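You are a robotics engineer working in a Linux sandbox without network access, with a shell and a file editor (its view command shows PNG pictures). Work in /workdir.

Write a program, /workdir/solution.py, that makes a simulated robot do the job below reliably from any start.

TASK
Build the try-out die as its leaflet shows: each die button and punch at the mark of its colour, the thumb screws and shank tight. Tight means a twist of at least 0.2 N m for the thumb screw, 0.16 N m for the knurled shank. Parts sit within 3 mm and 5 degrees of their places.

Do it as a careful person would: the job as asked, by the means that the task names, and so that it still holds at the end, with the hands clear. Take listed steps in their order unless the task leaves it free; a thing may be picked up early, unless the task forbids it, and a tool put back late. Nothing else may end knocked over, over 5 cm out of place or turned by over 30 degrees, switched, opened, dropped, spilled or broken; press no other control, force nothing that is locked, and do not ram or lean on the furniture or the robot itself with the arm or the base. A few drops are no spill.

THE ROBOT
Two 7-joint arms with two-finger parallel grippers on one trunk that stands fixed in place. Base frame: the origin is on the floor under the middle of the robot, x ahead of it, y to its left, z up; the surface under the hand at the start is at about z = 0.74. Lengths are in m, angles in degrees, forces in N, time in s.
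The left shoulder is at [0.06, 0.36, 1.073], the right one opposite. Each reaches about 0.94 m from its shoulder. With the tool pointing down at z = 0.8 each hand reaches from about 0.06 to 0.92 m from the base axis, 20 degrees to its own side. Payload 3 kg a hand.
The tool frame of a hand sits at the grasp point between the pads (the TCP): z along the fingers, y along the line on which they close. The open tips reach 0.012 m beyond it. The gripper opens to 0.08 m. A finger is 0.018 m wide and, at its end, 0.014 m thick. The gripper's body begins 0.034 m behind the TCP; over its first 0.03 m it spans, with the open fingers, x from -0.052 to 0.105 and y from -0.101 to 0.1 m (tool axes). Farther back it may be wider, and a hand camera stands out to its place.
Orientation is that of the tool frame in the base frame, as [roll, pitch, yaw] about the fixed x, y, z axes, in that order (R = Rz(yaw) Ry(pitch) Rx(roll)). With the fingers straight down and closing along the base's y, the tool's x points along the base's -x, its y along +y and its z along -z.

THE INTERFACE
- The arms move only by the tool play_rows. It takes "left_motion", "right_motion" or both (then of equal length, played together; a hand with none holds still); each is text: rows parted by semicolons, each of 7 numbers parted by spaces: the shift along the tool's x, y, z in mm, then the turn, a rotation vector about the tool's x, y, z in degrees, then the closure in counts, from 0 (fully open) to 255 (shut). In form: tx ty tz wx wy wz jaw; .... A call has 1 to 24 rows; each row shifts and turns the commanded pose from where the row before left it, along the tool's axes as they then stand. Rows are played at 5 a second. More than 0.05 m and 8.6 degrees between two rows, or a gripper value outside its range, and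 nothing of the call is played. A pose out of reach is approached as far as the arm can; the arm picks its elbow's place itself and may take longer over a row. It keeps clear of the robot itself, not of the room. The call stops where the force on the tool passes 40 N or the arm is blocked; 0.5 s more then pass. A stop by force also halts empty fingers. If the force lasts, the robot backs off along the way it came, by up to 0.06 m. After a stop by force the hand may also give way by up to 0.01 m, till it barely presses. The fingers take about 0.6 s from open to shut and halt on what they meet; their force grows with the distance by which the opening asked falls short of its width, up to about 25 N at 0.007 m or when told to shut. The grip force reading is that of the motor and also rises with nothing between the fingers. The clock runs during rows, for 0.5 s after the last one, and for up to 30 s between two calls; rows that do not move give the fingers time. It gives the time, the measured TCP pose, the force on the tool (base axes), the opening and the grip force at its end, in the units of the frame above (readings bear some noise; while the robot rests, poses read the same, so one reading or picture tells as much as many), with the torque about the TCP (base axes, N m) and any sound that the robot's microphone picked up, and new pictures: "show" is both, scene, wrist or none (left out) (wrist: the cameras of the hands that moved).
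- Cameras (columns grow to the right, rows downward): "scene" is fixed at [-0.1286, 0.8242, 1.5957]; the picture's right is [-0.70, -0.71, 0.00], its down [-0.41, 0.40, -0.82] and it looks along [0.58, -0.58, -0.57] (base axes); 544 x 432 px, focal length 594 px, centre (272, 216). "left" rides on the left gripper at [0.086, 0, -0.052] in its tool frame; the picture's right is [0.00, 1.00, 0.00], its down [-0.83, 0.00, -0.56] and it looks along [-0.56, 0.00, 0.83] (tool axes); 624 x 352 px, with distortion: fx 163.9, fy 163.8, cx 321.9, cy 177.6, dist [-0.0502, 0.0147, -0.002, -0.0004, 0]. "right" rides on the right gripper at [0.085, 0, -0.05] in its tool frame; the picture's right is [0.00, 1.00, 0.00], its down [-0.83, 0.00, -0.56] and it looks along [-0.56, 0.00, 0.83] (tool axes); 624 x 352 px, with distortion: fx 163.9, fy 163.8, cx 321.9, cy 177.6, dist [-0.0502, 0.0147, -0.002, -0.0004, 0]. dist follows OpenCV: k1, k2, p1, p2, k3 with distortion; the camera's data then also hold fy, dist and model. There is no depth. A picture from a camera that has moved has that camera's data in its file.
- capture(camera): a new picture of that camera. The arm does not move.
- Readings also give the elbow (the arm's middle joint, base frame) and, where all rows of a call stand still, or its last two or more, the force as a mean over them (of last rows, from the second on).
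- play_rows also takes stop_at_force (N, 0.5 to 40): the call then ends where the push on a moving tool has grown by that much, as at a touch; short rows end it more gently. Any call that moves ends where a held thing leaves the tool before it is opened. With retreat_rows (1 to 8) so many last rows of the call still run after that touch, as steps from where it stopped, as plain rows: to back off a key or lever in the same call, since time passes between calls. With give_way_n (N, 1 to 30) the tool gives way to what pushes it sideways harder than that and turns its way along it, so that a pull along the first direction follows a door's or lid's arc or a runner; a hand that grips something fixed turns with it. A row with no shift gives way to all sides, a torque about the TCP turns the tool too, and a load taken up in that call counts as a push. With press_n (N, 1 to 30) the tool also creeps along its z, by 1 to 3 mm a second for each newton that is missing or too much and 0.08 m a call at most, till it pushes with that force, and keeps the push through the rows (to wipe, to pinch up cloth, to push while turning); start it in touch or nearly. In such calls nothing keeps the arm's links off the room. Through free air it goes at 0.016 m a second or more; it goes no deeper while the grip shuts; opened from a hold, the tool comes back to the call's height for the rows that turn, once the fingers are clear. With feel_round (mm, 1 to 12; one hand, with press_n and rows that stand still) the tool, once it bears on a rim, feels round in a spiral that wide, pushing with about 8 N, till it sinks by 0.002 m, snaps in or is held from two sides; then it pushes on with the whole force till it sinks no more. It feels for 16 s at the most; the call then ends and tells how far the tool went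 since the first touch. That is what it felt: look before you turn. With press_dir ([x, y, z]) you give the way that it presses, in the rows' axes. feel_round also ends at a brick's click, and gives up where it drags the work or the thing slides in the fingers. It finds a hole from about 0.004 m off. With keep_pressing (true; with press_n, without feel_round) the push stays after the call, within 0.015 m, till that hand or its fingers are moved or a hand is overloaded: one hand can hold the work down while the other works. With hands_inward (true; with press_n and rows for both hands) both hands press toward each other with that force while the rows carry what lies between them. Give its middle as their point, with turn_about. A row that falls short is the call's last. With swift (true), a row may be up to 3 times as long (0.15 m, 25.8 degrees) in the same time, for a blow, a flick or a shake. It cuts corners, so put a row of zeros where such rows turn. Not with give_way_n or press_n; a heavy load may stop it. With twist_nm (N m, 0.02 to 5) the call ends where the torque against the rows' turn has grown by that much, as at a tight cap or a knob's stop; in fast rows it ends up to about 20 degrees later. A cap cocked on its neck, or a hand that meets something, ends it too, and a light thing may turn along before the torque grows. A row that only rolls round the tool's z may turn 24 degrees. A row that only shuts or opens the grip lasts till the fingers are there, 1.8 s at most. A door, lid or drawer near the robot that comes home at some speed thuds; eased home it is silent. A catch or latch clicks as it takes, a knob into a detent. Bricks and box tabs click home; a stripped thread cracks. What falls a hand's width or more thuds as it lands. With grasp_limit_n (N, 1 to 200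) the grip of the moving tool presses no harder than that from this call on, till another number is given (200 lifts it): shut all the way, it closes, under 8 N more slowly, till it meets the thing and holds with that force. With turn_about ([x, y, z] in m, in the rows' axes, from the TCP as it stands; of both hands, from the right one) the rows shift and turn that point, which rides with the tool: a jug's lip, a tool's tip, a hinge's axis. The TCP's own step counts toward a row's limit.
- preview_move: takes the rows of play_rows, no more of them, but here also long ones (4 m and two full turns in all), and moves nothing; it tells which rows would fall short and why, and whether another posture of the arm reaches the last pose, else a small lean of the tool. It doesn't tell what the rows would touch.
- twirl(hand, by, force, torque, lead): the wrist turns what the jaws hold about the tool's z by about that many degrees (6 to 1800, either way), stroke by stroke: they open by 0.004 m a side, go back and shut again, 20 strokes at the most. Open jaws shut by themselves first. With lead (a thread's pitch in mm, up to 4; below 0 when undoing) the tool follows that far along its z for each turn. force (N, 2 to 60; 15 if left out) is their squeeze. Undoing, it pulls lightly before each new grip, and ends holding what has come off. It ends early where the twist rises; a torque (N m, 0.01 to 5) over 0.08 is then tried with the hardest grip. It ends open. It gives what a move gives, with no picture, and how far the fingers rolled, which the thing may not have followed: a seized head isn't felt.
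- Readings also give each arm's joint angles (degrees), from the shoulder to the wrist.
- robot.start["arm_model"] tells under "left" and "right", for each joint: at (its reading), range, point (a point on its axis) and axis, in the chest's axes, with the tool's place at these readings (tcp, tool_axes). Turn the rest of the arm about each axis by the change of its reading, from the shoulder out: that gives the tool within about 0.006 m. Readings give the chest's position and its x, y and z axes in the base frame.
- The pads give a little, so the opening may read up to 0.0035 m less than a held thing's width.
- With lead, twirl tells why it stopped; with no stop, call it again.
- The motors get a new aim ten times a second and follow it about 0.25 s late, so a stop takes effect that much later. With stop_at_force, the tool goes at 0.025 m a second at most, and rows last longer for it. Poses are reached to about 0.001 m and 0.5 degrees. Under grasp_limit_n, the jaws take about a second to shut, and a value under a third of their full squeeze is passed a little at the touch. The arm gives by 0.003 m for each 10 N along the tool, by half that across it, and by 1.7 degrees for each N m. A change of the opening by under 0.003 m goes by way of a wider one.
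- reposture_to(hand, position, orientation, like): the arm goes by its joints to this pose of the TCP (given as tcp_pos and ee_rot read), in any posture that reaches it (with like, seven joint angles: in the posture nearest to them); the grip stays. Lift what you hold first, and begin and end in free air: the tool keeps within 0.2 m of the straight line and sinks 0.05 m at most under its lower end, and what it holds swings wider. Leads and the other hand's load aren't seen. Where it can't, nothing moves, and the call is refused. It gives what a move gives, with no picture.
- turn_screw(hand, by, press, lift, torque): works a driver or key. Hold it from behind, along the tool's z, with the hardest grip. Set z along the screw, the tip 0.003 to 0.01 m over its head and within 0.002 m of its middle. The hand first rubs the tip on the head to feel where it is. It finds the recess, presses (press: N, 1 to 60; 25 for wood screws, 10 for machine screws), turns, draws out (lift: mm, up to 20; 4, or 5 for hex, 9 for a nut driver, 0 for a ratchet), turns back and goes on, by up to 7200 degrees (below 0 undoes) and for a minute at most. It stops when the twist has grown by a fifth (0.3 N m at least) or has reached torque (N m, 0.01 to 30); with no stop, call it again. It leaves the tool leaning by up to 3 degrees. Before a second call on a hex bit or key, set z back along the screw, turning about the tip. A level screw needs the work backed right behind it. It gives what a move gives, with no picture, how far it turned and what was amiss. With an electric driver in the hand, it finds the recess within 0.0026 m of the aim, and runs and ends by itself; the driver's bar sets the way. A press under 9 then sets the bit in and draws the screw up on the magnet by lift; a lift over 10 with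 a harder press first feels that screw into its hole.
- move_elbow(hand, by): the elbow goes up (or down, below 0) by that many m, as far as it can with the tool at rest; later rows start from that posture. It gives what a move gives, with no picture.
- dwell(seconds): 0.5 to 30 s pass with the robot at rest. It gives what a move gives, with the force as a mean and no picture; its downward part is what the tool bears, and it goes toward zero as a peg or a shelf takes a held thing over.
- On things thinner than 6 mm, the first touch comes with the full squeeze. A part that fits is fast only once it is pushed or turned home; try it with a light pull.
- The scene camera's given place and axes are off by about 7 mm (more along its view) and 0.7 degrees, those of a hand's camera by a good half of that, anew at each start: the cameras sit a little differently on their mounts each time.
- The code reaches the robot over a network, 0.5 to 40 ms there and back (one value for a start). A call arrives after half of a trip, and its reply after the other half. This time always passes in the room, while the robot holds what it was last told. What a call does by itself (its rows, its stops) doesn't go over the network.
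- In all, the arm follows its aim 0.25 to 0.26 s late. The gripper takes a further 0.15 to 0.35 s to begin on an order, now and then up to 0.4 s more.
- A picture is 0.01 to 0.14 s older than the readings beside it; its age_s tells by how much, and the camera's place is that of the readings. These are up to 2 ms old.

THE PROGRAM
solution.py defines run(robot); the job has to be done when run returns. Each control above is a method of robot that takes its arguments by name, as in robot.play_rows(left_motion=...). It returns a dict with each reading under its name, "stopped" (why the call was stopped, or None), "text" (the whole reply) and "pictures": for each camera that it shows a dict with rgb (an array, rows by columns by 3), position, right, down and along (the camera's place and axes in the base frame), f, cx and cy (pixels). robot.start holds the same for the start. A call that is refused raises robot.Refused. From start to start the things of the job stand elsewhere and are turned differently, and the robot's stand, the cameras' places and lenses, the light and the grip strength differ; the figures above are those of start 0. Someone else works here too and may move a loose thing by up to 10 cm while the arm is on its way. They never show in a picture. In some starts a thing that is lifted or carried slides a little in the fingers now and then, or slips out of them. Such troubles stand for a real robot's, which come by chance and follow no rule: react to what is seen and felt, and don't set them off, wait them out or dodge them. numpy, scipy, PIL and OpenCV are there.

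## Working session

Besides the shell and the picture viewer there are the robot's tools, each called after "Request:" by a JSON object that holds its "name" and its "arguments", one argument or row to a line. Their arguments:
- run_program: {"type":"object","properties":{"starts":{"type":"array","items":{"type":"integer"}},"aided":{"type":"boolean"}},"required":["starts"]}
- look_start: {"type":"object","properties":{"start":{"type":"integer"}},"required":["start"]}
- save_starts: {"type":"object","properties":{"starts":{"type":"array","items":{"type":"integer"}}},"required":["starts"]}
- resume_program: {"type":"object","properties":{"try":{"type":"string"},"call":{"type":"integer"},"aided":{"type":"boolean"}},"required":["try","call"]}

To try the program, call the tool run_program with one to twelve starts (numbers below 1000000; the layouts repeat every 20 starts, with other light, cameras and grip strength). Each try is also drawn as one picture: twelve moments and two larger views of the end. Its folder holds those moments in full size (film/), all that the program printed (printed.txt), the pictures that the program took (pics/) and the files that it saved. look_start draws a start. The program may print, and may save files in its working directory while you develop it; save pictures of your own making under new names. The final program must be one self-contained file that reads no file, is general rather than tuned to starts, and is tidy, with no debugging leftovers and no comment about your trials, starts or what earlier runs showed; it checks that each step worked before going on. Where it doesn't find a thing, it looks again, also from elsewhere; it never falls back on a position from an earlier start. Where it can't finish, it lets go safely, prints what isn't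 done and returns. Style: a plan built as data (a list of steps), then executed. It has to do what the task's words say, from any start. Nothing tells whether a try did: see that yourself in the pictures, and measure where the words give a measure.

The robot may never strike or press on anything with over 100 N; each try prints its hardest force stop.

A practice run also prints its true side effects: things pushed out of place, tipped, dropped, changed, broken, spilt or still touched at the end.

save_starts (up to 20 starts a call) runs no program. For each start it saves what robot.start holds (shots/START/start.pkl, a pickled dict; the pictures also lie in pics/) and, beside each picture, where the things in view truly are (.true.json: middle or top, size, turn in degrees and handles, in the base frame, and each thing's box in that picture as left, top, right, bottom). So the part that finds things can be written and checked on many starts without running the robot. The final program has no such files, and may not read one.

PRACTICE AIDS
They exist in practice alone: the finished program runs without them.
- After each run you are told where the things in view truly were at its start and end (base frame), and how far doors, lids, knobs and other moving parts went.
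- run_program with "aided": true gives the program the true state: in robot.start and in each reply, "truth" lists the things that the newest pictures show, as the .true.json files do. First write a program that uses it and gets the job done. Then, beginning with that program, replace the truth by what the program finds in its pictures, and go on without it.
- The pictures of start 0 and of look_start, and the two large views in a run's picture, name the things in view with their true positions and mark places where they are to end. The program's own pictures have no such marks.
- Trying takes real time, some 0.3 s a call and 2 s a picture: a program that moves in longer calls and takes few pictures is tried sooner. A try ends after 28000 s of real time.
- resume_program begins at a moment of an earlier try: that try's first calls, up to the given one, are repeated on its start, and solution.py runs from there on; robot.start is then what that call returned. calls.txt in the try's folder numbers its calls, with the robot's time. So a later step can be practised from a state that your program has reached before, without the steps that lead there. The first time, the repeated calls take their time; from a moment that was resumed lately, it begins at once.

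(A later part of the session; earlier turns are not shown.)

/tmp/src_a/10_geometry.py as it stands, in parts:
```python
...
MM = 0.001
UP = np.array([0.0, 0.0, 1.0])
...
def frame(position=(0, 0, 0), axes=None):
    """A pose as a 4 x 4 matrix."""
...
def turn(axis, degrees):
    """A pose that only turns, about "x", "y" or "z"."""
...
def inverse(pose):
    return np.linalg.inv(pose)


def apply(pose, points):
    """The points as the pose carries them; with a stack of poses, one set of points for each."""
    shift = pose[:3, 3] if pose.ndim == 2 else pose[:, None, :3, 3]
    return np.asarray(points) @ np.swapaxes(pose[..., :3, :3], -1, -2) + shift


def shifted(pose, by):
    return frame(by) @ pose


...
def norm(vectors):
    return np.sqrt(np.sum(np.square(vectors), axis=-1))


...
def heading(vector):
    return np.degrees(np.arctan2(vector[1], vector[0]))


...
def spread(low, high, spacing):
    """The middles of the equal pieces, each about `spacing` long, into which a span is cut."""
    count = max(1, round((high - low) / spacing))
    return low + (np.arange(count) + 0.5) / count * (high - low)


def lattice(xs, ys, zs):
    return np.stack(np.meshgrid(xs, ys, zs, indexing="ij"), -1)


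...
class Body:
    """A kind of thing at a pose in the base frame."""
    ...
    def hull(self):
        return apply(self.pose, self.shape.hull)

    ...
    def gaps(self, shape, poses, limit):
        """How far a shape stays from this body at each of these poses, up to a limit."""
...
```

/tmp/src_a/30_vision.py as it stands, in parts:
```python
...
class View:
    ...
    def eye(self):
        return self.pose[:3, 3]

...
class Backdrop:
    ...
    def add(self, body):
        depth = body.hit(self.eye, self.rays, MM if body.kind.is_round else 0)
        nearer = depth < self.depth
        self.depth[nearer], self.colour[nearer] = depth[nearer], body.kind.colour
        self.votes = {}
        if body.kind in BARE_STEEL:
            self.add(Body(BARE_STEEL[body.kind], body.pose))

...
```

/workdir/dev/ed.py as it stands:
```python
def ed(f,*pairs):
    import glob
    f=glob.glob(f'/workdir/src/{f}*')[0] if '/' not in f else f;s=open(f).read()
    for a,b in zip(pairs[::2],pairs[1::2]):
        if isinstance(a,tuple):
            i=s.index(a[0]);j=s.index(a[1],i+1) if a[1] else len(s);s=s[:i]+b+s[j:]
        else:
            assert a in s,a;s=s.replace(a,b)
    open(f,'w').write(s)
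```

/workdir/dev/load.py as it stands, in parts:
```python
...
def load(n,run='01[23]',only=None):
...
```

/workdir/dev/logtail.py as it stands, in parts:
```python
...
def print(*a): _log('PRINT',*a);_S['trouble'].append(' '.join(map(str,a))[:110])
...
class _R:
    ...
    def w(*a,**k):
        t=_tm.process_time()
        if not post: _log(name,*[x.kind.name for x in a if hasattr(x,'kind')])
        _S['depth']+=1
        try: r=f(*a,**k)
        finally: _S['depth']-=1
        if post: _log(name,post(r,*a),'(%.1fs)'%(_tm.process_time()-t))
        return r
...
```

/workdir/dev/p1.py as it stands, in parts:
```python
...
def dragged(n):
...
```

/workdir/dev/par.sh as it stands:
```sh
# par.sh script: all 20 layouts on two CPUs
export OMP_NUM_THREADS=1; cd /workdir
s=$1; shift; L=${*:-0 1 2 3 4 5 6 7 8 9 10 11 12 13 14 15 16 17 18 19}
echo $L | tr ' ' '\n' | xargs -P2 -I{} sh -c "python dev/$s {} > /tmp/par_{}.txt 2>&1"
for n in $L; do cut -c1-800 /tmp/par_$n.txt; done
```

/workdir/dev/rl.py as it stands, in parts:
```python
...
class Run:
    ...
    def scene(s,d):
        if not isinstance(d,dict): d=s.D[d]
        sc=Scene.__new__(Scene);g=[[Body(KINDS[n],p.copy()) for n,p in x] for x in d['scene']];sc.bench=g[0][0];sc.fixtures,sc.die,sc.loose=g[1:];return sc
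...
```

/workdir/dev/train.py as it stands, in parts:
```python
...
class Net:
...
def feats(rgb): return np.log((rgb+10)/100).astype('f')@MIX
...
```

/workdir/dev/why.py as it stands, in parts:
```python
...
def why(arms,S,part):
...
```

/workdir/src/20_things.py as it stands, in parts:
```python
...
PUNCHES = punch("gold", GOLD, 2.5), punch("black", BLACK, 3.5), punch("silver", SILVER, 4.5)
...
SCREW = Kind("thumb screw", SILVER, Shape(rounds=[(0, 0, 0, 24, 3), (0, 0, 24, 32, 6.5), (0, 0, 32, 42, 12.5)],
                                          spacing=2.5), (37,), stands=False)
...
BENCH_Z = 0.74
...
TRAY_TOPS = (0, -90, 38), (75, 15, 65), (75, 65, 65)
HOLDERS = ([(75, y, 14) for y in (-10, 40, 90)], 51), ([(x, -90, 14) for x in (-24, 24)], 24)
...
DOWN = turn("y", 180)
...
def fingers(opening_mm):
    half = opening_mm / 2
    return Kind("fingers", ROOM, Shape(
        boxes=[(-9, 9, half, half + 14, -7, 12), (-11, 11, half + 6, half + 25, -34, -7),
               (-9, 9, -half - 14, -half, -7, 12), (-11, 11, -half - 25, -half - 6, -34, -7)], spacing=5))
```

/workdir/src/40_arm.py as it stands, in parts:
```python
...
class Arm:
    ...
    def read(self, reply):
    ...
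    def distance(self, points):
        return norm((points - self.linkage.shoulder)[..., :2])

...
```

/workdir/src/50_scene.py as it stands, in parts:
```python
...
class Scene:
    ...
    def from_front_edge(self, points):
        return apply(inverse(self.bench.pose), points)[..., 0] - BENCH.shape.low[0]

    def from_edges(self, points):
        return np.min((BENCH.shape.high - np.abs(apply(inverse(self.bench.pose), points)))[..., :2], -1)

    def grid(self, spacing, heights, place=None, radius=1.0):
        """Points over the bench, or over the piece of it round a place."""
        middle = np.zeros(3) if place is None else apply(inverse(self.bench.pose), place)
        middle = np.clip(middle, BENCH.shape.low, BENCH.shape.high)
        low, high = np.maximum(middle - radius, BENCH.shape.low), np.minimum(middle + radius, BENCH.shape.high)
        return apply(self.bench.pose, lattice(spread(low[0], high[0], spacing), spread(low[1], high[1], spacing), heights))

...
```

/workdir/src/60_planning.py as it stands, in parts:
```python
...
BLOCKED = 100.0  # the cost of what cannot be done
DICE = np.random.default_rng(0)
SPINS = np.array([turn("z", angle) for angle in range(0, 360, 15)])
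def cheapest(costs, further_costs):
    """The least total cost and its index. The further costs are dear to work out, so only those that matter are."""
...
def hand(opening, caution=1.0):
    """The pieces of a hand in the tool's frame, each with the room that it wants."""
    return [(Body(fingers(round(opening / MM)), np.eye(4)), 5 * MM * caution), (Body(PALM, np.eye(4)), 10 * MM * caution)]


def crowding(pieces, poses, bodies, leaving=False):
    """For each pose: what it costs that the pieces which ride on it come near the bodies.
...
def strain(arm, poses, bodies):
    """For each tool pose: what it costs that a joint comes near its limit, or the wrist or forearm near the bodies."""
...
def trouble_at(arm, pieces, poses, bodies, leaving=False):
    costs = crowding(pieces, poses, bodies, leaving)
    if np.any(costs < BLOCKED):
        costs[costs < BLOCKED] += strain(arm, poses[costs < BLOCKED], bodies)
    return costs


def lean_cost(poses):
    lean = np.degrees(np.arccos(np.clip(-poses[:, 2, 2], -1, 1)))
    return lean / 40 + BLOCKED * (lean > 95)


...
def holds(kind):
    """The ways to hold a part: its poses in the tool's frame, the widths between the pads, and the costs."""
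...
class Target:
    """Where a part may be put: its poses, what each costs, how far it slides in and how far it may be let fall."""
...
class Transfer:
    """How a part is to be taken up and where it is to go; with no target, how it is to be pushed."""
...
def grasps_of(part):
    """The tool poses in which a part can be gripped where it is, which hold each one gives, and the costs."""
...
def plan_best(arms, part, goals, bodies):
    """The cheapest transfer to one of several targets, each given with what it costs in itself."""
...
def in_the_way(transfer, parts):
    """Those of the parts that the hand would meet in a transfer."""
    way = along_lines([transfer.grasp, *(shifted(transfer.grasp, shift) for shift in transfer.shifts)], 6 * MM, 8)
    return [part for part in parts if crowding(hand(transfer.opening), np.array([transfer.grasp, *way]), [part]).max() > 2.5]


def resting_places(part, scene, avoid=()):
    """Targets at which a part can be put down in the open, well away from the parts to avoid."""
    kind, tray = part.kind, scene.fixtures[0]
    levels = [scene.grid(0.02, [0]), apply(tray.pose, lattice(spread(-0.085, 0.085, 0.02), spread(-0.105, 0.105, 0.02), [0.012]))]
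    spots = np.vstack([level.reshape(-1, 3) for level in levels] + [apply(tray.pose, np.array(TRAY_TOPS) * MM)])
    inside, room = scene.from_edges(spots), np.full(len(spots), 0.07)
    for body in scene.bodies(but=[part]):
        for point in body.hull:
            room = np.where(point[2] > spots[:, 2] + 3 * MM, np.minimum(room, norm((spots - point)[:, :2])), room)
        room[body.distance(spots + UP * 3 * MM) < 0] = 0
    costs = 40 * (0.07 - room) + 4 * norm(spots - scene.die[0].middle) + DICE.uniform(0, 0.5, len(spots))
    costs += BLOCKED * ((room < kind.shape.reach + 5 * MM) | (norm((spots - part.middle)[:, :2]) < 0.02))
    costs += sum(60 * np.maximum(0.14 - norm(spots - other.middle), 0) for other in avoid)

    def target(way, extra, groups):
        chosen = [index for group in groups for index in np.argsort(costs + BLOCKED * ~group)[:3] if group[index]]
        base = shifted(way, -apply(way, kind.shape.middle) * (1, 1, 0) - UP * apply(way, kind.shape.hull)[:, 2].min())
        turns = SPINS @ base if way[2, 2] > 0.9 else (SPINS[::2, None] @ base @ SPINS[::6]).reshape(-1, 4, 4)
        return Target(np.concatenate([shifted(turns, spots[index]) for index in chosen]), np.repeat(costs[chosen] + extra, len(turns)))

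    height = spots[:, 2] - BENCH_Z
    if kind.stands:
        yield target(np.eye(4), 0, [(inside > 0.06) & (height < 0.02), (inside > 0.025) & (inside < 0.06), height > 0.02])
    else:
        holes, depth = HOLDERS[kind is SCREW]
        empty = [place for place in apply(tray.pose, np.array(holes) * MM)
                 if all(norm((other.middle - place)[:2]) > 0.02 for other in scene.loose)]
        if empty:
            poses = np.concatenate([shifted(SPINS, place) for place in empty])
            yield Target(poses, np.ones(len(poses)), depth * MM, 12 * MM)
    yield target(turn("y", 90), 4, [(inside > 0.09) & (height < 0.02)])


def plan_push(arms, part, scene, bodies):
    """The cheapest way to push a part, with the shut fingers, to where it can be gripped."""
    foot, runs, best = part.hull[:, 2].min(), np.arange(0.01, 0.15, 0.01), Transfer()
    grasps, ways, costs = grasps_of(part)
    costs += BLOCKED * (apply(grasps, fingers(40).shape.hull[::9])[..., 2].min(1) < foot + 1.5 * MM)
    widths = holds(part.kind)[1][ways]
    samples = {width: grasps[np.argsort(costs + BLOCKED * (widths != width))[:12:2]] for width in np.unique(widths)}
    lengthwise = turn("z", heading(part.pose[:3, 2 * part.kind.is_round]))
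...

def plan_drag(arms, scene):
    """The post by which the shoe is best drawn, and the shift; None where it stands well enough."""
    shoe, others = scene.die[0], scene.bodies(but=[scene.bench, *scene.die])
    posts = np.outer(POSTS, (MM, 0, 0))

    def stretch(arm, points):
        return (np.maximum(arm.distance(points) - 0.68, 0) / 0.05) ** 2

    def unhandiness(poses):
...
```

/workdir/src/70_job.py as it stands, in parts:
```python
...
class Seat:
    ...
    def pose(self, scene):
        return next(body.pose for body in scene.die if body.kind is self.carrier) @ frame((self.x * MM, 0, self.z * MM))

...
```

```bash
cd /workdir && export OMP_NUM_THREADS=1 && PYTHONPATH=dev python - <<'E'
from ed import ed
ed('60',('def resting_places','def plan_drag'),'''def resting_places(part, scene, avoid=()):
    """Targets at which a part can be put down in the open, well away from the parts to avoid."""
    kind, tray, bodies = part.kind, scene.fixtures[0], scene.bodies(but=[part])
    on_tray = lattice(spread(-85, 85, 20), spread(-105, 105, 20), [12]).reshape(-1, 3)
    spots = np.vstack([scene.grid(0.02, [0]).reshape(-1, 3), apply(tray.pose, np.vstack([on_tray, TRAY_TOPS]) * MM)])
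    inside, height = scene.from_edges(spots), spots[:, 2] - BENCH_Z

    def room(above):
        """How far each spot is from the nearest thing that rises by more than this over it."""
        nearest = np.full(len(spots), 0.12)
        for body in bodies:
            for point in body.hull:
                nearest = np.where(point[2] > spots[:, 2] + above, np.minimum(nearest, norm((spots - point)[:, :2])), nearest)
            nearest[body.distance(spots + UP * above) < 0] = 0
        return nearest

    foot_room, away = room(3 * MM), norm((spots - part.middle)[:, :2])
    costs = 40 * np.maximum(0.06 - foot_room, 0) + 30 * (0.12 - room(0.04)) + DICE.uniform(0, 0.5, len(spots))
    costs += 2 * norm(spots - scene.die[0].middle) + 2 * away
    costs += BLOCKED * ((foot_room < kind.shape.reach + 5 * MM) | (away < 0.02))
    costs += sum(60 * np.maximum(0.14 - norm(spots - other.middle), 0) for other in avoid)

    def target(way, extra, groups):
        chosen = [index for group in groups for index in np.argsort(costs + BLOCKED * ~group)[:3] if group[index]]
        base = shifted(way, -apply(way, kind.shape.middle) * (1, 1, 0) - UP * apply(way, kind.shape.hull)[:, 2].min())
        turns = SPINS @ base if way[2, 2] > 0.9 else (SPINS[::2, None] @ base @ SPINS[::6]).reshape(-1, 4, 4)
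        rolls_off = 3 * np.abs(turns[:, :3, 2] @ scene.bench.pose[:3, 1])
        return Target(np.concatenate([shifted(turns, spots[index]) for index in chosen]),
                      np.add.outer(costs[chosen] + extra, rolls_off).ravel())

    if kind.stands:
        yield target(np.eye(4), 0, [(inside > 0.06) & (height < 0.02), (inside > 0.025) & (inside < 0.06), height > 0.02])
    else:
        holes, depth = HOLDERS[kind is SCREW]
        empty = [place for place in apply(tray.pose, np.array(holes) * MM)
                 if all(norm((other.middle - place)[:2]) > 0.02 for other in scene.loose)]
        if empty:
            poses = np.concatenate([shifted(SPINS, place) for place in empty])
            nearness = sum(10 * np.maximum(0.14 - norm(poses[:, :3, 3] - other.middle), 0) for other in avoid)
            yield Target(poses, np.ones(len(poses)) + nearness, depth * MM, 12 * MM)
    if kind.is_round:
        yield target(turn("y", 90), 4, [(inside > 0.05) & (scene.from_front_edge(spots) < 0.15) & (height < 0.02)])


def plan_push(arms, part, scene, bodies):
    """The cheapest way to push a part, with the shut fingers, to where it can be gripped."""
    (foot, top), runs, best = np.sort(part.hull[:, 2])[[0, -1]], np.arange(0.015, 0.15, 0.015), Transfer()
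    grasps, ways, costs = grasps_of(part)
    handy = (costs < BLOCKED) & (lean_cost(grasps) < 0.6) & (np.abs(grasps[:, 2, 1]) < 0.1)
    handy &= apply(grasps, fingers(20).shape.hull[::5])[..., 2].min(1) > foot + 1.5 * MM
    widths = holds(part.kind)[1][ways]
    samples = {width: DICE.permutation(grasps[handy & (widths == width)])[:12] for width in np.unique(widths[handy])}
    lengthwise = turn("z", heading(part.pose[:3, 2 * part.kind.is_round]))
    tools = lengthwise @ np.concatenate([SPINS @ DOWN @ turn("y", lean) for lean in (0, -20, 20, -40, 40)] * 2)
    tips = apply(tools, fingers(0).shape.hull[fingers(0).shape.hull[:, 2] > 0])
    levels = np.repeat([foot + 3 * MM, max(top - 8 * MM, foot + 4 * MM)], len(tools) // 2)
    tools[:, :3, 3] = part.middle * (1, 1, 0) + np.outer(levels - tips[..., 2].min(1), UP)
    for way in (lengthwise @ SPINS[::1 if part.kind.is_round else 12])[:, :3, 0]:
        shifts = np.array([frame(way * run) for run in runs])
        clear = [body.gaps(part.shape, shifts @ shifted(part.pose, UP * 3 * MM), MM) > 0 for body in bodies]
        clear.append(scene.from_edges(part.middle + shifts[:, :3, 3]) > min(scene.from_edges(part.middle) - 5 * MM, 0.05))
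        outcomes = np.full(len(runs), BLOCKED)
        for width, some in samples.items():
            tried = crowding(hand(width + 8 * MM, 2), (shifts[:, None] @ some).reshape(-1, 4, 4), bodies)
            outcomes = np.minimum(outcomes, tried.reshape(len(runs), -1).min(1) + 100 * (width - min(samples)))
        outcomes += 8 * runs + BLOCKED * (1 - np.cumprod(np.all(clear, 0)))
        starts = tools.copy()
        starts[:, :3, 3] += np.outer(np.min((part.hull - part.middle) @ way) - np.max(tips @ way, 1) - 4 * MM, way)
        costs = lean_cost(starts) + 4 * np.abs(starts[:, :3, 0] @ way * (starts[:, :3, 1] @ way)) + 100 * (levels - foot)
        costs += 2 * abs(way @ lengthwise[:3, 1]) + crowding(hand(0), starts, [part]) + DICE.uniform(0, 1)
        for arm, choice in itertools.product(arms, {np.argmin(outcomes), np.argmax(outcomes < BLOCKED)}):
            shift = way * (runs[choice] + 4 * MM)
            if outcomes[choice] + costs.min() < best.cost and arm.distance(part.middle) < 0.9:
                cost, index = cheapest(costs + outcomes[choice], lambda indices: trouble_along(
                    arm, hand(0), starts[indices], (*np.linspace(0 * shift, shift, 5), UP * 0.04), bodies))
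                best = min(best, Transfer(cost, arm, starts[index], shifts=[shift]), key=lambda option: option.cost)
    return best


''','def lean_cost','''def trouble_along(arm, pieces, poses, shifts, bodies):
    """For each pose: the worst trouble at any of these shifts from it."""
    costs = np.zeros(len(poses))
    for shift in shifts:
        free = costs < BLOCKED
        costs[free] = np.maximum(costs[free], trouble_at(arm, pieces, shifted(poses[free], shift), bodies))
    return costs


def lean_cost''')
E
time sh dev/par.sh p2.py 1 6 9 18; cat /tmp/train_c.txt
```

```text
1 1 [627. -93.] 33s PUSH bc [69. 64.] L0
6 3 [639. -63.] 30s gdb T90 r9 w16 L20/70 f4 | sdb T90 l13 w16 L0/90 >[539 498 740] T0 | sp l10 w15 L0/0 >[730 228 754] T0 | gp T87 l26 w59 L15/0 >[608 459 747] T90
9 1 [602. -82.] 24s ds T90 l24 w30 L0/0 >[583 468 751] T90
18 1 [626.  17.] 41s ks l9 w25 L0/0 >[540 161 740] T0 | FAIL the gold punch can neither be gripped nor pushed free | sp T86 l8 w15 L26/60 f8
16548 0.318 76 93 93 84 75 56 95 90 93 86 66 end 93.4
real	1m45.141s
user	2m14.345s
sys	0m0.278s
```

```bash
cd /workdir && export OMP_NUM_THREADS=1 && cat > /tmp/a.py <<'E'
exec(open('/workdir/dev/why.py').read().split("\nif __name__")[0])
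arms,S,o=dragged(18);S.die,S.loose=[[Body(KINDS[k],p) for k,p in g] for g in pickle.load(open('/tmp/fail18.pkl','rb'))]
part=next(p for p in S.loose if p.kind is PUNCHES[0]);why(arms,S,part);I=inverse(S.fixtures[0].pose)
others=[o for o in S.loose if o is not part];B=S.bodies(but=S.loose)+[Body(o.kind,o.pose,True) for o in others]
for T in plan_push(arms,part,S,B),plan_push(arms,part,S,S.bodies(but=S.loose)),plan_best(arms,part,[(7,t) for t in resting_places(part,S)],B):
    print(T.cost)
    if T.cost<99: print(pr(I@T.grasp),T.shifts,[o.kind.name for o in in_the_way(T,others)])
E
python /tmp/a.py; cat /tmp/train_c.txt; ps aux | grep train | head -2
```

```text
gp [53. 10. 18.][-0.03  1.    0.06] [709.  318.5 756.5] y-193.3 t86.3 near ['bp [130. -44.  29.]']
  w 0.011 all/fixed/reach/loose [1188, 0] []
  w 0.015 all/fixed/reach/loose [1584, 0] []
  w 0.059000000000000004 all/fixed/reach/loose [750, 0] []
100.0
100.0
100.0
16548 0.318 76 93 93 84 75 56 95 90 93 86 66 end 93.4
34289 0.290 62 93 94 89 44 54 94 90 93 87 68 end 93.0
agent     5448  0.0  0.0   4320  2660 ?        S    16:39   0:00 grep train
```

```bash
cd /workdir && export OMP_NUM_THREADS=1 && cat > /tmp/a.py <<'E'
exec(open('/workdir/dev/why.py').read().split("\nif __name__")[0])
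arms,S,o=dragged(18);S.die,S.loose=[[Body(KINDS[k],p) for k,p in g] for g in pickle.load(open('/tmp/fail18.pkl','rb'))]
part=next(p for p in S.loose if p.kind is PUNCHES[0]);tray=S.fixtures[0]
for yaw,l in itertools.product((0,180),(25,30,35,40,45,50)):
  for x in (68,71,74):
    T=turn('y',-l)@turn('z',yaw)@DOWN;tips=apply(T,fingers(0).shape.hull);T=tray.pose@shifted(T,(x*MM-.012*np.sin(np.radians(l)),.01,.015-tips[:,2].min()))
    print(yaw,l,x,[float(round(b.gaps(p.shape,T[None],.02)[0]/MM,1)) for b in (tray,part) for p,_ in hand(0)],round(strain(arms[0],T[None],S.bodies())[0],1),end=' | ')
  print()
E
python /tmp/a.py
```

```text
0 25 68 [-3.6, 2.0, -0.7, 20.0] 0.0 | 0 25 71 [-6.3, 0.8, 1.9, 20.0] 0.0 | 0 25 74 [-9.1, -0.5, 4.5, 20.0] 0.0 | 
0 30 68 [-1.6, 4.1, -1.0, 20.0] 0.1 | 0 30 71 [-4.2, 2.6, 1.7, 20.0] 0.1 | 0 30 74 [-6.8, 1.1, 3.3, 20.0] 0.0 | 
0 35 68 [0.3, -5.0, -1.3, 20.0] 0.6 | 0 35 71 [-2.2, -5.0, 1.4, 20.0] 0.6 | 0 35 74 [-4.6, -5.0, 2.1, 20.0] 0.5 | 
0 40 68 [2.0, -3.0, -1.4, 20.0] 1.7 | 0 40 71 [-0.3, -3.0, 0.7, 20.0] 1.6 | 0 40 74 [-2.6, -3.0, 0.9, 20.0] 1.6 | 
0 45 68 [3.0, -4.7, -1.6, 20.0] 103.3 | 0 45 71 [1.5, -4.7, -0.0, 20.0] 103.2 | 0 45 74 [-0.7, -4.7, -0.4, 20.0] 103.1 | 
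0 50 68 [3.0, -5.9, -2.1, 20.0] 105.4 | 0 50 71 [3.0, -5.9, -1.1, 20.0] 105.3 | 0 50 74 [1.2, -5.9, -1.8, 20.0] 105.1 | 
180 25 68 [-3.6, 2.0, -0.7, 20.0] 0.0 | 180 25 71 [-6.3, 0.8, 1.9, 20.0] 0.0 | 180 25 74 [-9.1, -0.5, 4.5, 20.0] 0.0 | 
180 30 68 [-1.6, 4.1, -1.0, 20.0] 0.1 | 180 30 71 [-4.2, 2.6, 1.7, 20.0] 0.1 | 180 30 74 [-6.8, 1.1, 3.3, 20.0] 0.0 | 
180 35 68 [0.3, 6.4, -1.3, 20.0] 0.6 | 180 35 71 [-2.2, 4.7, 1.4, 20.0] 0.6 | 180 35 74 [-4.6, 3.0, 2.1, 20.0] 0.5 | 
180 40 68 [2.0, 3.2, -1.4, 20.0] 1.7 | 180 40 71 [-0.3, 3.2, 0.7, 20.0] 1.6 | 180 40 74 [-2.6, 3.2, 0.9, 20.0] 1.6 | 
180 45 68 [3.0, -0.4, -1.6, 20.0] 103.3 | 180 45 71 [1.5, 0.0, -0.0, 20.0] 103.2 | 180 45 74 [-0.7, -0.3, -0.4, 20.0] 103.1 | 
180 50 68 [3.0, -2.9, -2.1, 20.0] 105.4 | 180 50 71 [3.0, -2.8, -1.1, 20.0] 105.3 | 180 50 74 [1.2, -2.7, -1.8, 20.0] 105.1 | 
```

```bash
cd /workdir && export OMP_NUM_THREADS=1 && PYTHONPATH=dev python - <<'E'
from ed import ed
ed('60','''    tools = lengthwise @ np.concatenate([SPINS @ DOWN @ turn("y", lean) for lean in (0, -20, 20, -40, 40)] * 2)
    tips = apply(tools, fingers(0).shape.hull[fingers(0).shape.hull[:, 2] > 0])
''','''    tools = np.concatenate([lengthwise @ SPINS @ DOWN @ turn("y", lean) for lean in (0, -22, 22, -38, 38)] * 2)
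    tools, hull = tools @ frame(-UP * 12 * MM), fingers(0).shape.hull
    tips = apply(tools, hull[hull[:, 2] > 0])
''','''    tools[:, :3, 3] = part.middle * (1, 1, 0)''','''    tools[:, :3, 3] += part.middle * (1, 1, 0)''')
E
time sh dev/par.sh p2.py 18; cat > /tmp/a.py <<'E'
import sys;sys.argv=['x'];exec(open('dev/train.py').read().split("if __name__")[0])
PAL=np.array([(90,90,90),(140,120,100),(60,120,60),(160,60,20),(190,190,150),(60,20,60),(0,100,255),(0,200,230),(0,0,200),(0,0,0),(255,255,255)]+[(255,0,255)]*5,'uint8')
net=Net(16,1);net.W,net.b=pickle.load(open('data/c.net','rb'));F=sorted(glob.glob('data/r*.npy'));print(sorted(glob.glob('data/*.npy'))[3::10]);W=[]
for f in F[:7]:
    D=np.load(f,mmap_mode='r')
    for i in range(3,len(D),7):
        a=np.array(D[i]);z=net(feats(a[None,...,:3].astype('f')/.8))[0][:11].argmax(0).reshape(352,624);l=a[...,3]&15;W.append((np.mean((z!=l)&(l<15)),f,i,a,z))
W.sort(key=lambda w:-w[0]);print([(round(w[0],2),w[1][5:-4],w[2]) for w in W[:24:3]],np.median([w[0] for w in W]))
ims=[np.hstack([w[3][...,2::-1],PAL[w[3][...,3]&15],PAL[w[4]]])[::-1] for w in W[:24:3]]
cv2.imwrite('view/a.png',cv2.resize(np.hstack([np.vstack(ims[:4]),np.vstack(ims[4:])]),None,fx=.4,fy=.4,interpolation=cv2.INTER_AREA))
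E
python /tmp/a.py
```

```text
18 1 [626.  17.] 36s PUSH gp [  2. -64.] L22 | PUSH gp [-45. 147.] L22 | sp T86 l8 w15 L26/60 f8
['data/r15_24.npy', 'data/s12.npy', 'data/s4.npy']
[(np.float64(0.44), 'r15_32', 73), (np.float64(0.27), 'r15_35', 206), (np.float64(0.23), 'r14_20', 136), (np.float64(0.2), 'r15_40', 108), (np.float64(0.18), 'r15_35', 199), (np.float64(0.17), 'r15_35', 31), (np.float64(0.15), 'r14_32', 38), (np.float64(0.15), 'r15_40', 164)] 0.08192881337412589
real	0m37.769s
user	0m37.158s
sys	0m0.063s
```

View /workdir/view/a.png

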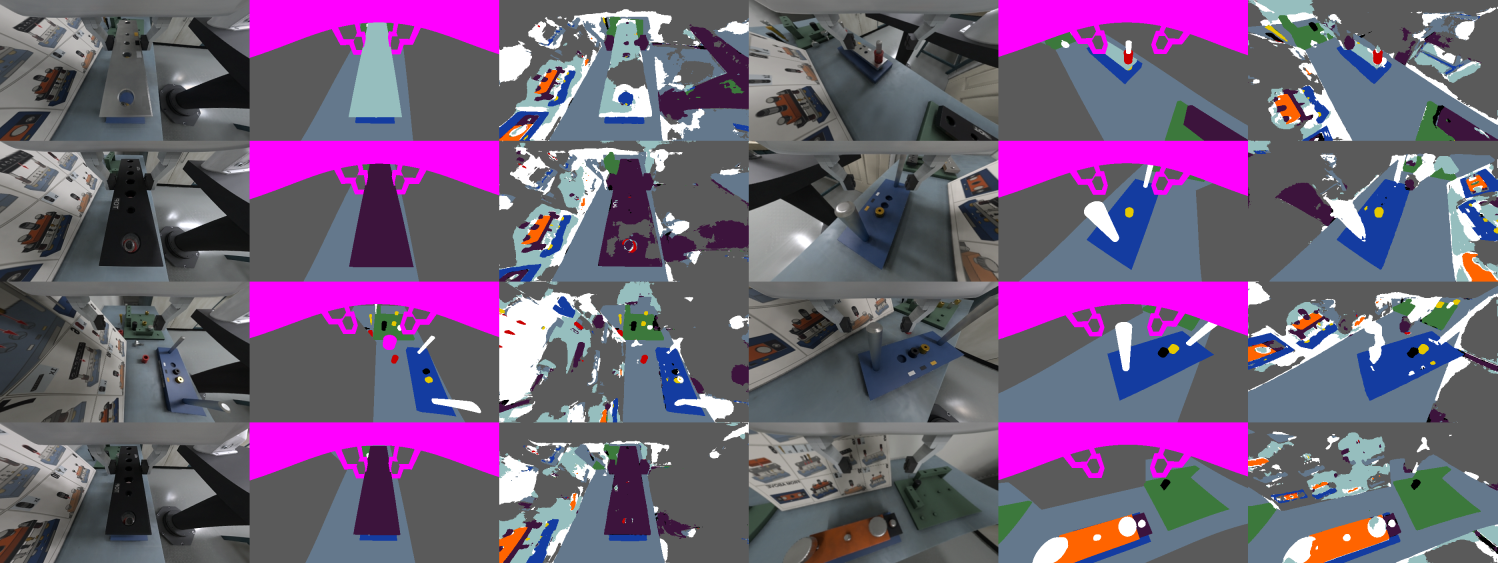

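Request:
{"name": "run_program", "arguments": {
  "starts": [21,26,31,34,38,39],
  "aided": true
}}

```text
start 21: the program ran to its end; ended at 492 s after 266 calls; force stops 0; side effects: none; picture: runs/016_start21/film.png
truly, at the start (base frame, m): die shoe middle [0.625, -0.126, 0.792], turned -136.0 degrees; gold die button middle [0.583, 0.243, 0.762], turned -90.0 degrees; gold punch middle [0.778, 0.251, 0.769], turned -71.0 degrees; black die button middle [0.557, 0.329, 0.762], turned 150.0 degrees; black punch middle [0.73, 0.228, 0.783], turned -90.0 degrees; silver die button middle [0.542, 0.259, 0.75], turned 135.0 degrees; silver punch middle [0.771, 0.3, 0.769], turned 160.0 degrees; brass collar middle [0.766, 0.181, 0.752], turned 88.0 degrees; die spring middle [0.673, 0.071, 0.755], turned -73.0 degrees; brass collar middle [0.54, 0.156, 0.748], turned 85.0 degrees; die spring middle [0.782, 0.363, 0.755], turned 53.0 degrees; guide plate middle [0.72, -0.44, 0.767], turned -85.0 degrees; punch plate middle [0.576, -0.453, 0.768], turned -85.0 degrees; top plate middle [0.824, -0.413, 0.753], turned 98.0 degrees; thumb screw middle [0.624, 0.052, 0.761], turned -150.0 degrees; thumb screw middle [0.696, 0.183, 0.773], turned -14.0 degrees
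truly, at the end (base frame, m): die shoe middle [0.623, -0.098, 0.792], turned -123.0 degrees; gold die button middle [0.637, -0.076, 0.764], turned -179.0 degrees; gold punch middle [0.778, 0.251, 0.769], turned -71.0 degrees; black die button middle [0.623, -0.098, 0.764], turned -179.0 degrees; black punch middle [0.73, 0.228, 0.783], turned -90.0 degrees; silver die button middle [0.609, -0.119, 0.764], turned 165.0 degrees; silver punch middle [0.771, 0.3, 0.769], turned 160.0 degrees; brass collar middle [0.878, 0.255, 0.752], turned 121.0 degrees; die spring middle [0.673, 0.071, 0.755], turned -73.0 degrees; brass collar middle [0.664, -0.034, 0.77], turned -41.0 degrees; die spring middle [0.782, 0.363, 0.755], turned 53.0 degrees; guide plate middle [0.72, -0.44, 0.767], turned -85.0 degrees; punch plate middle [0.576, -0.453, 0.768], turned -85.0 degrees; top plate middle [0.824, -0.413, 0.753], turned 98.0 degrees; thumb screw middle [0.624, 0.052, 0.761], turned -150.0 degrees; thumb screw middle [0.696, 0.183, 0.773], turned -14.0 degrees
cpu 115 11 ['take the hands away: the left hand finds no clear way', 'take the hands away: the left hand finds no clear way']

start 26: the program ran to its end; ended at 1330 s after 808 calls; force stops 0; side effects: none; picture: runs/016_start26/film.png
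truly, at the start (base frame, m): die shoe middle [0.626, -0.164, 0.792], turned 116.0 degrees; gold die button middle [0.537, 0.209, 0.748], turned -92.0 degrees; gold punch middle [0.784, 0.312, 0.746], turned -168.0 degrees; black die button middle [0.583, 0.333, 0.762], turned -90.0 degrees; black punch middle [0.777, 0.226, 0.769], turned 169.0 degrees; silver die button middle [0.541, 0.304, 0.748], turned -90.0 degrees; silver punch middle [0.793, 0.319, 0.769], turned 91.0 degrees; brass collar middle [0.577, -0.021, 0.748], turned -99.0 degrees; die spring middle [0.522, 0.391, 0.755], turned -142.0 degrees; brass collar middle [0.677, 0.406, 0.748], turned 15.0 degrees; die spring middle [0.719, 0.182, 0.767], turned 80.0 degrees; guide plate middle [0.747, -0.434, 0.767], turned -90.0 degrees; punch plate middle [0.603, -0.436, 0.768], turned -90.0 degrees; top plate middle [0.675, -0.435, 0.775], turned -90.0 degrees; thumb screw middle [0.613, 0.101, 0.761], turned 157.0 degrees; thumb screw middle [0.679, 0.128, 0.773], turned 150.0 degrees
truly, at the end (base frame, m): die shoe middle [0.641, -0.063, 0.792], turned 78.0 degrees; gold punch middle [0.636, -0.087, 0.809], turned 90.0 degrees; black punch middle [0.731, 0.278, 0.783], turned -132.0 degrees; silver punch middle [0.731, 0.228, 0.783], turned 151.0 degrees; die spring middle [0.657, 0.012, 0.803], turned 41.0 degrees; brass collar middle [0.656, 0.012, 0.77], turned -84.0 degrees; die spring middle [0.625, -0.137, 0.803], turned 10.0 degrees; guide plate middle [0.641, -0.063, 0.783], turned 78.0 degrees; punch plate middle [0.641, -0.063, 0.824], turned -102.0 degrees; top plate middle [0.675, -0.435, 0.775], turned -90.0 degrees; thumb screw middle [0.613, 0.101, 0.761], turned 157.0 degrees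; thumb screw middle [0.679, 0.128, 0.773], turned 150.0 degrees; knurled shank middle [0.67, 0.19, 0.772], turned -179.0 degrees
cpu 219 6 ['fit the black punch: the fingers did not close on the black ', 'Not done: fit the black punch; fit the silver punch; fit the']

start 31: the program ran to its end; ended at 1640 s after 868 calls; force stops 0; side effects: none; picture: runs/016_start31/film.png
truly, at the start (base frame, m): die shoe middle [0.621, -0.164, 0.792], turned -44.0 degrees; gold die button middle [0.599, 0.125, 0.762], turned 8.0 degrees; gold punch middle [0.7, 0.171, 0.758], turned -54.0 degrees; black die button middle [0.577, 0.287, 0.75], turned -67.0 degrees; black punch middle [0.711, 0.067, 0.781], turned 178.0 degrees; silver die button middle [0.58, 0.164, 0.762], turned -36.0 degrees; silver punch middle [0.8, 0.224, 0.769], turned 124.0 degrees; brass collar middle [0.711, 0.268, 0.754], turned 56.0 degrees; die spring middle [0.533, 0.124, 0.755], turned 15.0 degrees; brass collar middle [0.637, 0.324, 0.748], turned -134.0 degrees; die spring middle [0.778, 0.283, 0.755], turned 124.0 degrees; guide plate middle [0.727, -0.538, 0.767], turned -90.0 degrees; punch plate middle [0.654, -0.375, 0.753], turned 101.0 degrees; top plate middle [0.808, -0.553, 0.753], turned -78.0 degrees; thumb screw middle [0.631, 0.048, 0.775], turned -90.0 degrees; thumb screw middle [0.684, -0.019, 0.761], turned 160.0 degrees
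truly, at the end (base frame, m): die shoe middle [0.574, -0.108, 0.792], turned -88.0 degrees; gold punch middle [0.705, 0.171, 0.758], turned -49.0 degrees; black punch middle [0.71, 0.067, 0.781], turned 178.0 degrees; silver punch middle [0.8, 0.224, 0.769], turned 124.0 degrees; die spring middle [0.571, -0.032, 0.803], turned -74.0 degrees; die spring middle [0.577, -0.184, 0.803], turned -7.0 degrees; guide plate middle [0.575, -0.108, 0.783], turned -88.0 degrees; punch plate middle [0.574, -0.109, 0.824], turned 92.0 degrees; top plate middle [0.808, -0.553, 0.753], turned -78.0 degrees; thumb screw middle [0.63, 0.049, 0.775], turned -90.0 degrees; thumb screw middle [0.684, -0.019, 0.761], turned 160.0 degrees; knurled shank middle [0.68, 0.114, 0.772], turned -177.0 degrees
cpu 388 7 ['fit the gold punch: the gold punch can neither be gripped no', 'Not done: fit the gold punch; fit the black punch; fit the s']

start 34: the program ran to its end; ended at 1058 s after 618 calls; force stops 0; side effects: none; picture: runs/016_start34/film.png
truly, at the start (base frame, m): die shoe middle [0.623, -0.11, 0.792], turned -70.0 degrees; gold die button middle [0.557, 0.227, 0.762], turned 37.0 degrees; gold punch middle [0.806, 0.245, 0.769], turned -32.0 degrees; black die button middle [0.573, 0.355, 0.762], turned 176.0 degrees; black punch middle [0.748, 0.129, 0.781], turned 21.0 degrees; silver die button middle [0.583, 0.288, 0.762], turned -90.0 degrees; silver punch middle [0.73, 0.328, 0.783], turned -90.0 degrees; brass collar middle [0.529, 0.327, 0.748], turned -65.0 degrees; die spring middle [0.661, 0.122, 0.767], turned -79.0 degrees; brass collar middle [0.746, 0.375, 0.748], turned -81.0 degrees; die spring middle [0.605, 0.175, 0.767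], turned -172.0 degrees; guide plate middle [0.733, -0.446, 0.767], turned -93.0 degrees; punch plate middle [0.532, -0.414, 0.746], turned 90.0 degrees; top plate middle [0.661, -0.443, 0.775], turned -93.0 degrees; thumb screw middle [0.618, 0.052, 0.761], turned 58.0 degrees; thumb screw middle [0.683, 0.067, 0.761], turned -64.0 degrees
truly, at the end (base frame, m): die shoe middle [0.591, -0.097, 0.792], turned -88.0 degrees; gold punch middle [0.804, 0.243, 0.769], turned -32.0 degrees; black punch middle [0.748, 0.129, 0.781], turned 21.0 degrees; silver punch middle [0.73, 0.328, 0.783], turned -90.0 degrees; brass collar middle [0.589, -0.022, 0.77], turned -142.0 degrees; die spring middle [0.588, -0.021, 0.803], turned -40.0 degrees; die spring middle [0.592, -0.173, 0.803], turned 23.0 degrees; guide plate middle [0.591, -0.097, 0.783], turned -88.0 degrees; punch plate middle [0.591, -0.097, 0.824], turned 92.0 degrees; top plate middle [0.661, -0.443, 0.775], turned -93.0 degrees; thumb screw middle [0.618, 0.052, 0.761], turned 58.0 degrees; thumb screw middle [0.683, 0.067, 0.761], turned -64.0 degrees; knurled shank middle [0.671, 0.209, 0.772], turned 132.0 degrees; plate board middle [0.661, -0.443, 0.751], turned -93.0 degrees
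cpu 167 6 ['fit the gold punch: stopped in row 7 (left hand): the arm wa', 'Not done: fit the gold punch; fit the black punch; fit the s']

start 38: the program ran to its end; ended at 1952 s after 842 calls; force stops 0; side effects: none; picture: runs/016_start38/film.png
truly, at the start (base frame, m): die shoe middle [0.635, 0.001, 0.792], turned 63.0 degrees; gold die button middle [0.53, 0.303, 0.75], turned 162.0 degrees; gold punch middle [0.708, 0.348, 0.758], turned -179.0 degrees; black die button middle [0.583, 0.433, 0.762], turned -90.0 degrees; black punch middle [0.785, 0.294, 0.769], turned -65.0 degrees; silver die button middle [0.615, 0.39, 0.762], turned 157.0 degrees; silver punch middle [0.712, 0.497, 0.746], turned -176.0 degrees; brass collar middle [0.561, 0.508, 0.748], turned -146.0 degrees; die spring middle [0.812, 0.409, 0.755], turned -47.0 degrees; brass collar middle [0.524, -0.087, 0.748], turned -75.0 degrees; die spring middle [0.61, 0.524, 0.755], turned 177.0 degrees; guide plate middle [0.723, -0.34, 0.767], turned -90.0 degrees; punch plate middle [0.579, -0.34, 0.768], turned -90.0 degrees; top plate middle [0.822, -0.329, 0.753], turned -146.0 degrees; thumb screw middle [0.631, 0.248, 0.775], turned -90.0 degrees; thumb screw middle [0.647, 0.167, 0.761], turned 59.0 degrees
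truly, at the end (base frame, m): die shoe middle [0.623, 0.015, 0.792], turned 71.0 degrees; gold punch middle [0.615, -0.009, 0.809], turned 103.0 degrees; black die button middle [0.623, 0.015, 0.764], turned 125.0 degrees; black punch middle [0.623, 0.015, 0.809], turned -65.0 degrees; silver punch middle [0.631, 0.039, 0.809], turned 106.0 degrees; brass collar middle [0.647, 0.087, 0.77], turned 67.0 degrees; die spring middle [0.598, -0.057, 0.803], turned -11.0 degrees; brass collar middle [0.598, -0.057, 0.77], turned 87.0 degrees; die spring middle [0.648, 0.087, 0.803], turned -131.0 degrees; guide plate middle [0.623, 0.015, 0.783], turned 71.0 degrees; punch plate middle [0.623, 0.015, 0.824], turned -109.0 degrees; top plate middle [0.623, 0.015, 0.843], turned -109.0 degrees; thumb screw middle [0.638, 0.06, 0.843], turned 49.0 degrees; thumb screw middle [0.607, -0.031, 0.843], turned -73.0 degrees; knurled shank middle [0.623, 0.015, 0.866], turned 37.0 degrees; plate board middle [0.651, -0.34, 0.751], turned -90.0 degrees
cpu 250 1 ['The die is built.']

start 39: the program ran to its end; ended at 2331 s after 1087 calls; force stops 0; side effects: none; picture: runs/016_start39/film.png
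truly, at the start (base frame, m): die shoe middle [0.599, -0.183, 0.792], turned -78.0 degrees; gold die button middle [0.523, 0.127, 0.75], turned -10.0 degrees; gold punch middle [0.762, 0.145, 0.769], turned -6.0 degrees; black die button middle [0.583, 0.233, 0.762], turned -90.0 degrees; black punch middle [0.712, 0.084, 0.781], turned -93.0 degrees; silver die button middle [0.534, 0.174, 0.75], turned -131.0 degrees; silver punch middle [0.697, 0.233, 0.781], turned -102.0 degrees; brass collar middle [0.567, 0.134, 0.76], turned -7.0 degrees; die spring middle [0.554, 0.293, 0.755], turned 33.0 degrees; brass collar middle [0.527, 0.216, 0.748], turned -58.0 degrees; die spring middle [0.786, 0.19, 0.755], turned 52.0 degrees; guide plate middle [0.727, -0.538, 0.767], turned -90.0 degrees; punch plate middle [0.612, -0.357, 0.746], turned -175.0 degrees; top plate middle [0.6, -0.54, 0.765], turned 3.0 degrees; thumb screw middle [0.606, 0.044, 0.773], turned -48.0 degrees; thumb screw middle [0.658, -0.04, 0.761], turned -149.0 degrees
truly, at the end (base frame, m): die shoe middle [0.594, -0.127, 0.792], turned -81.0 degrees; brass collar middle [0.581, -0.052, 0.77], turned -154.0 degrees; die spring middle [0.606, -0.203, 0.803], turned 145.0 degrees; die spring middle [0.582, -0.053, 0.803], turned 106.0 degrees; guide plate middle [0.594, -0.127, 0.783], turned -81.0 degrees; punch plate middle [0.594, -0.127, 0.824], turned 99.0 degrees; top plate middle [0.593, -0.127, 0.843], turned 99.0 degrees; thumb screw middle [0.586, -0.08, 0.843], turned 49.0 degrees; thumb screw middle [0.602, -0.175, 0.843], turned -162.0 degrees; knurled shank middle [0.593, -0.127, 0.866], turned 119.0 degrees
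cpu 350 3 ['tighten the thumb screw: the thumb screw is not tight', 'The die is built.']
```

```bash
cd /workdir; cat /tmp/train_d.txt; cat > dev/lg.sh <<'E'
# usage: lg.sh run start from to [q]   (q: hide motion lines)
f=/workdir/runs/$1_start$2/log.txt
sed -e 's/\(left\|right\) joints allow[^]]*\]//; s/stops so far: [0-9]*, the hardest at [0-9]* N//; s/!! *$//; s/the force on the tool//; s/(the readings.*//; s/; the commanded.*//; s/  */ /g; s/\. / /g; s/ ([0-9].[0-9]s)$//' $f | awk -v a=$3 -v b=$4 '$1>=a && $1<=b' | grep -v 'lock_on.*0\.[5-9]\|holds False\|missing \[\]' | { if [ -n "$5" ]; then grep -v ' view [0-9]' | grep -v 'play_[^!]*$\|move_\|find_die\|confirm_\|let_go$\|put$'; else cat; fi; } | cut -c1-170
E
for s in 21 26 31 34 38 39; do echo "== $s"; grep -h PRINT runs/016_start$s/log.txt | cut -c1-150 | awk '{t=$1;$1="";$2=""; if($0!=p) print t,$0; p=$0}' | head -6; done; sh dev/lg.sh 016 21 400 493 | grep -v view | tail -32
```

```text
14074 0.278 rec 94 98 98 92 50 87 99 98 99 91 94 prec 99 98 99 96 80 80 91 93 90 61 33
28573 0.245 rec 96 99 98 96 72 90 96 99 98 97 92 prec 99 99 99 99 92 94 99 93 94 73 42
43526 0.207 rec 98 99 98 95 85 95 99 98 99 95 94 prec 99 99 99 97 87 88 94 96 92 82 68
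== 21
490.4   fit the brass collar: the fingers did not close on the brass collar
492.3   fit the brass collar: the left hand finds no clear way
492.3   Not done: fit the brass collar; fit the guide plate; fit the die spring; fit the die spring; fit the punch plate; fit the gold punch; fi
492.3   take the hands away: the left hand finds no clear way
== 26
1209.1   fit the black punch: the fingers did not close on the black punch
1325.9   Not done: fit the black punch; fit the silver punch; fit the top plate; fit the thumb screw; fit the thumb screw; tighten the thumb scre
== 31
854.8   fit the guide plate: no guide plate is to be seen
1482.1   fit the gold punch: the die shoe is not where it was
1519.3   fit the gold punch: the gold punch can neither be gripped nor pushed free
1634.8   Not done: fit the gold punch; fit the black punch; fit the silver punch; fit the top plate; fit the thumb screw; fit the thumb screw; ti
== 34
841.1   fit the gold punch: stopped in row 7 (left hand): the arm was blocked; the commanded pose is now the measured one
896.0   fit the gold punch: stopped in row 8 (left hand): the arm was blocked; the commanded pose is now the measured one
948.4   fit the gold punch: stopped in row 7 (left hand): the arm was blocked; the commanded pose is now the measured one
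994.9   fit the gold punch: stopped in row 7 (left hand): the arm was blocked (hand on something outside); the commanded pose is now the measure
1038.5   fit the gold punch: stopped in row 7 (left hand): the arm was blocked; the commanded pose is now the measured one
1052.7   Not done: fit the gold punch; fit the black punch; fit the silver punch; fit the top plate; fit the thumb screw; fit the thumb screw; ti
== 38
1951.5   The die is built.
== 39
821.1   fit the guide plate: no guide plate is to be seen
1916.2   tighten the thumb screw: the thumb screw is not tight
2330.9   The die is built.
 455.3 plan_transfer brass collar [818.3 212.6 751.9] y117.2 t89.5 err [ 0.3 -0.4 -0.1] trueT 90 left cost 13.9 lean 0 hold [-0 -8 8.5] y180.0 t90.0 out [-42 -42 35.] (10
 455.3 take brass collar
 474.4  play_ l 1 [813.2 287.6 811.7] F [-0.1, -0.1, 0.1] w 30.7 [ -3 58 12 69 -13 55 -168.]
 480.3  play_ l 24 [762.2 172.8 808.1] F [0.4, 0.3, 0.7] w 30.7 [ 19 51 -5 81 5 48 -48.]
 481.2  play_ l 2 [782 173.1 795.1] F [-1.5, 0.6, 0.5] w 30.7 [ 18 56 -5 74 5 50 -48.]
 483.4  play_ l 1 stop_=10 [783.9 174.7 795.4] F [-0.3, -0.1, -0.3] w 30.7
 488.1  play_ l 21 stop_=8 [825.4 216.9 760 ] F [0.0, 0.1, 0.5] w 30.7
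 489.3  play_ l 1 [825.4 216.9 760 ] F [-0.1, 0.0, 0.8] w 0.1 [ 13 69 -5 55 5 56 -51.]
 490.4  play_ l 1 [825.4 216.9 760 ] F [-0.5, 0.4, 0.6] w 30.1 [ 13 69 -5 55 5 56 -51.]
 490.4 PRINT fit the brass collar: the fingers did not close on the brass collar
 490.4 recover
 492.3  play_ l 1 [825.4 216.8 760 ] F [-0.6, 1.2, -1.1] w 79.9 [ 13 69 -5 55 5 56 -51.]
 492.3 PRINT fit the brass collar: the left hand finds no clear way
 492.3 recover
 492.3 PRINT fit the brass collar: the left hand finds no clear way
 492.3 recover
 492.3 PRINT fit the brass collar: the left hand finds no clear way
 492.3 recover
 492.3 PRINT fit the brass collar: the left hand finds no clear way
 492.3 recover
 492.3 PRINT Not done: fit the brass collar; fit the guide plate; fit the die spring; fit the die spring; fit the punch plate; fit the gold punch; fit the black punch; fi
 492.3 STEP take the hands away cpu 110
 492.3 PRINT take the hands away: the left hand finds no clear way
 492.3 recover
 492.3 PRINT take the hands away: the left hand finds no clear way
 492.3 recover
 492.3 PRINT take the hands away: the left hand finds no clear way
 492.3 recover
 492.3 PRINT take the hands away: the left hand finds no clear way
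 492.3 recover
 492.3 PRINT take the hands away: the left hand finds no clear way
 492.3 recover
```

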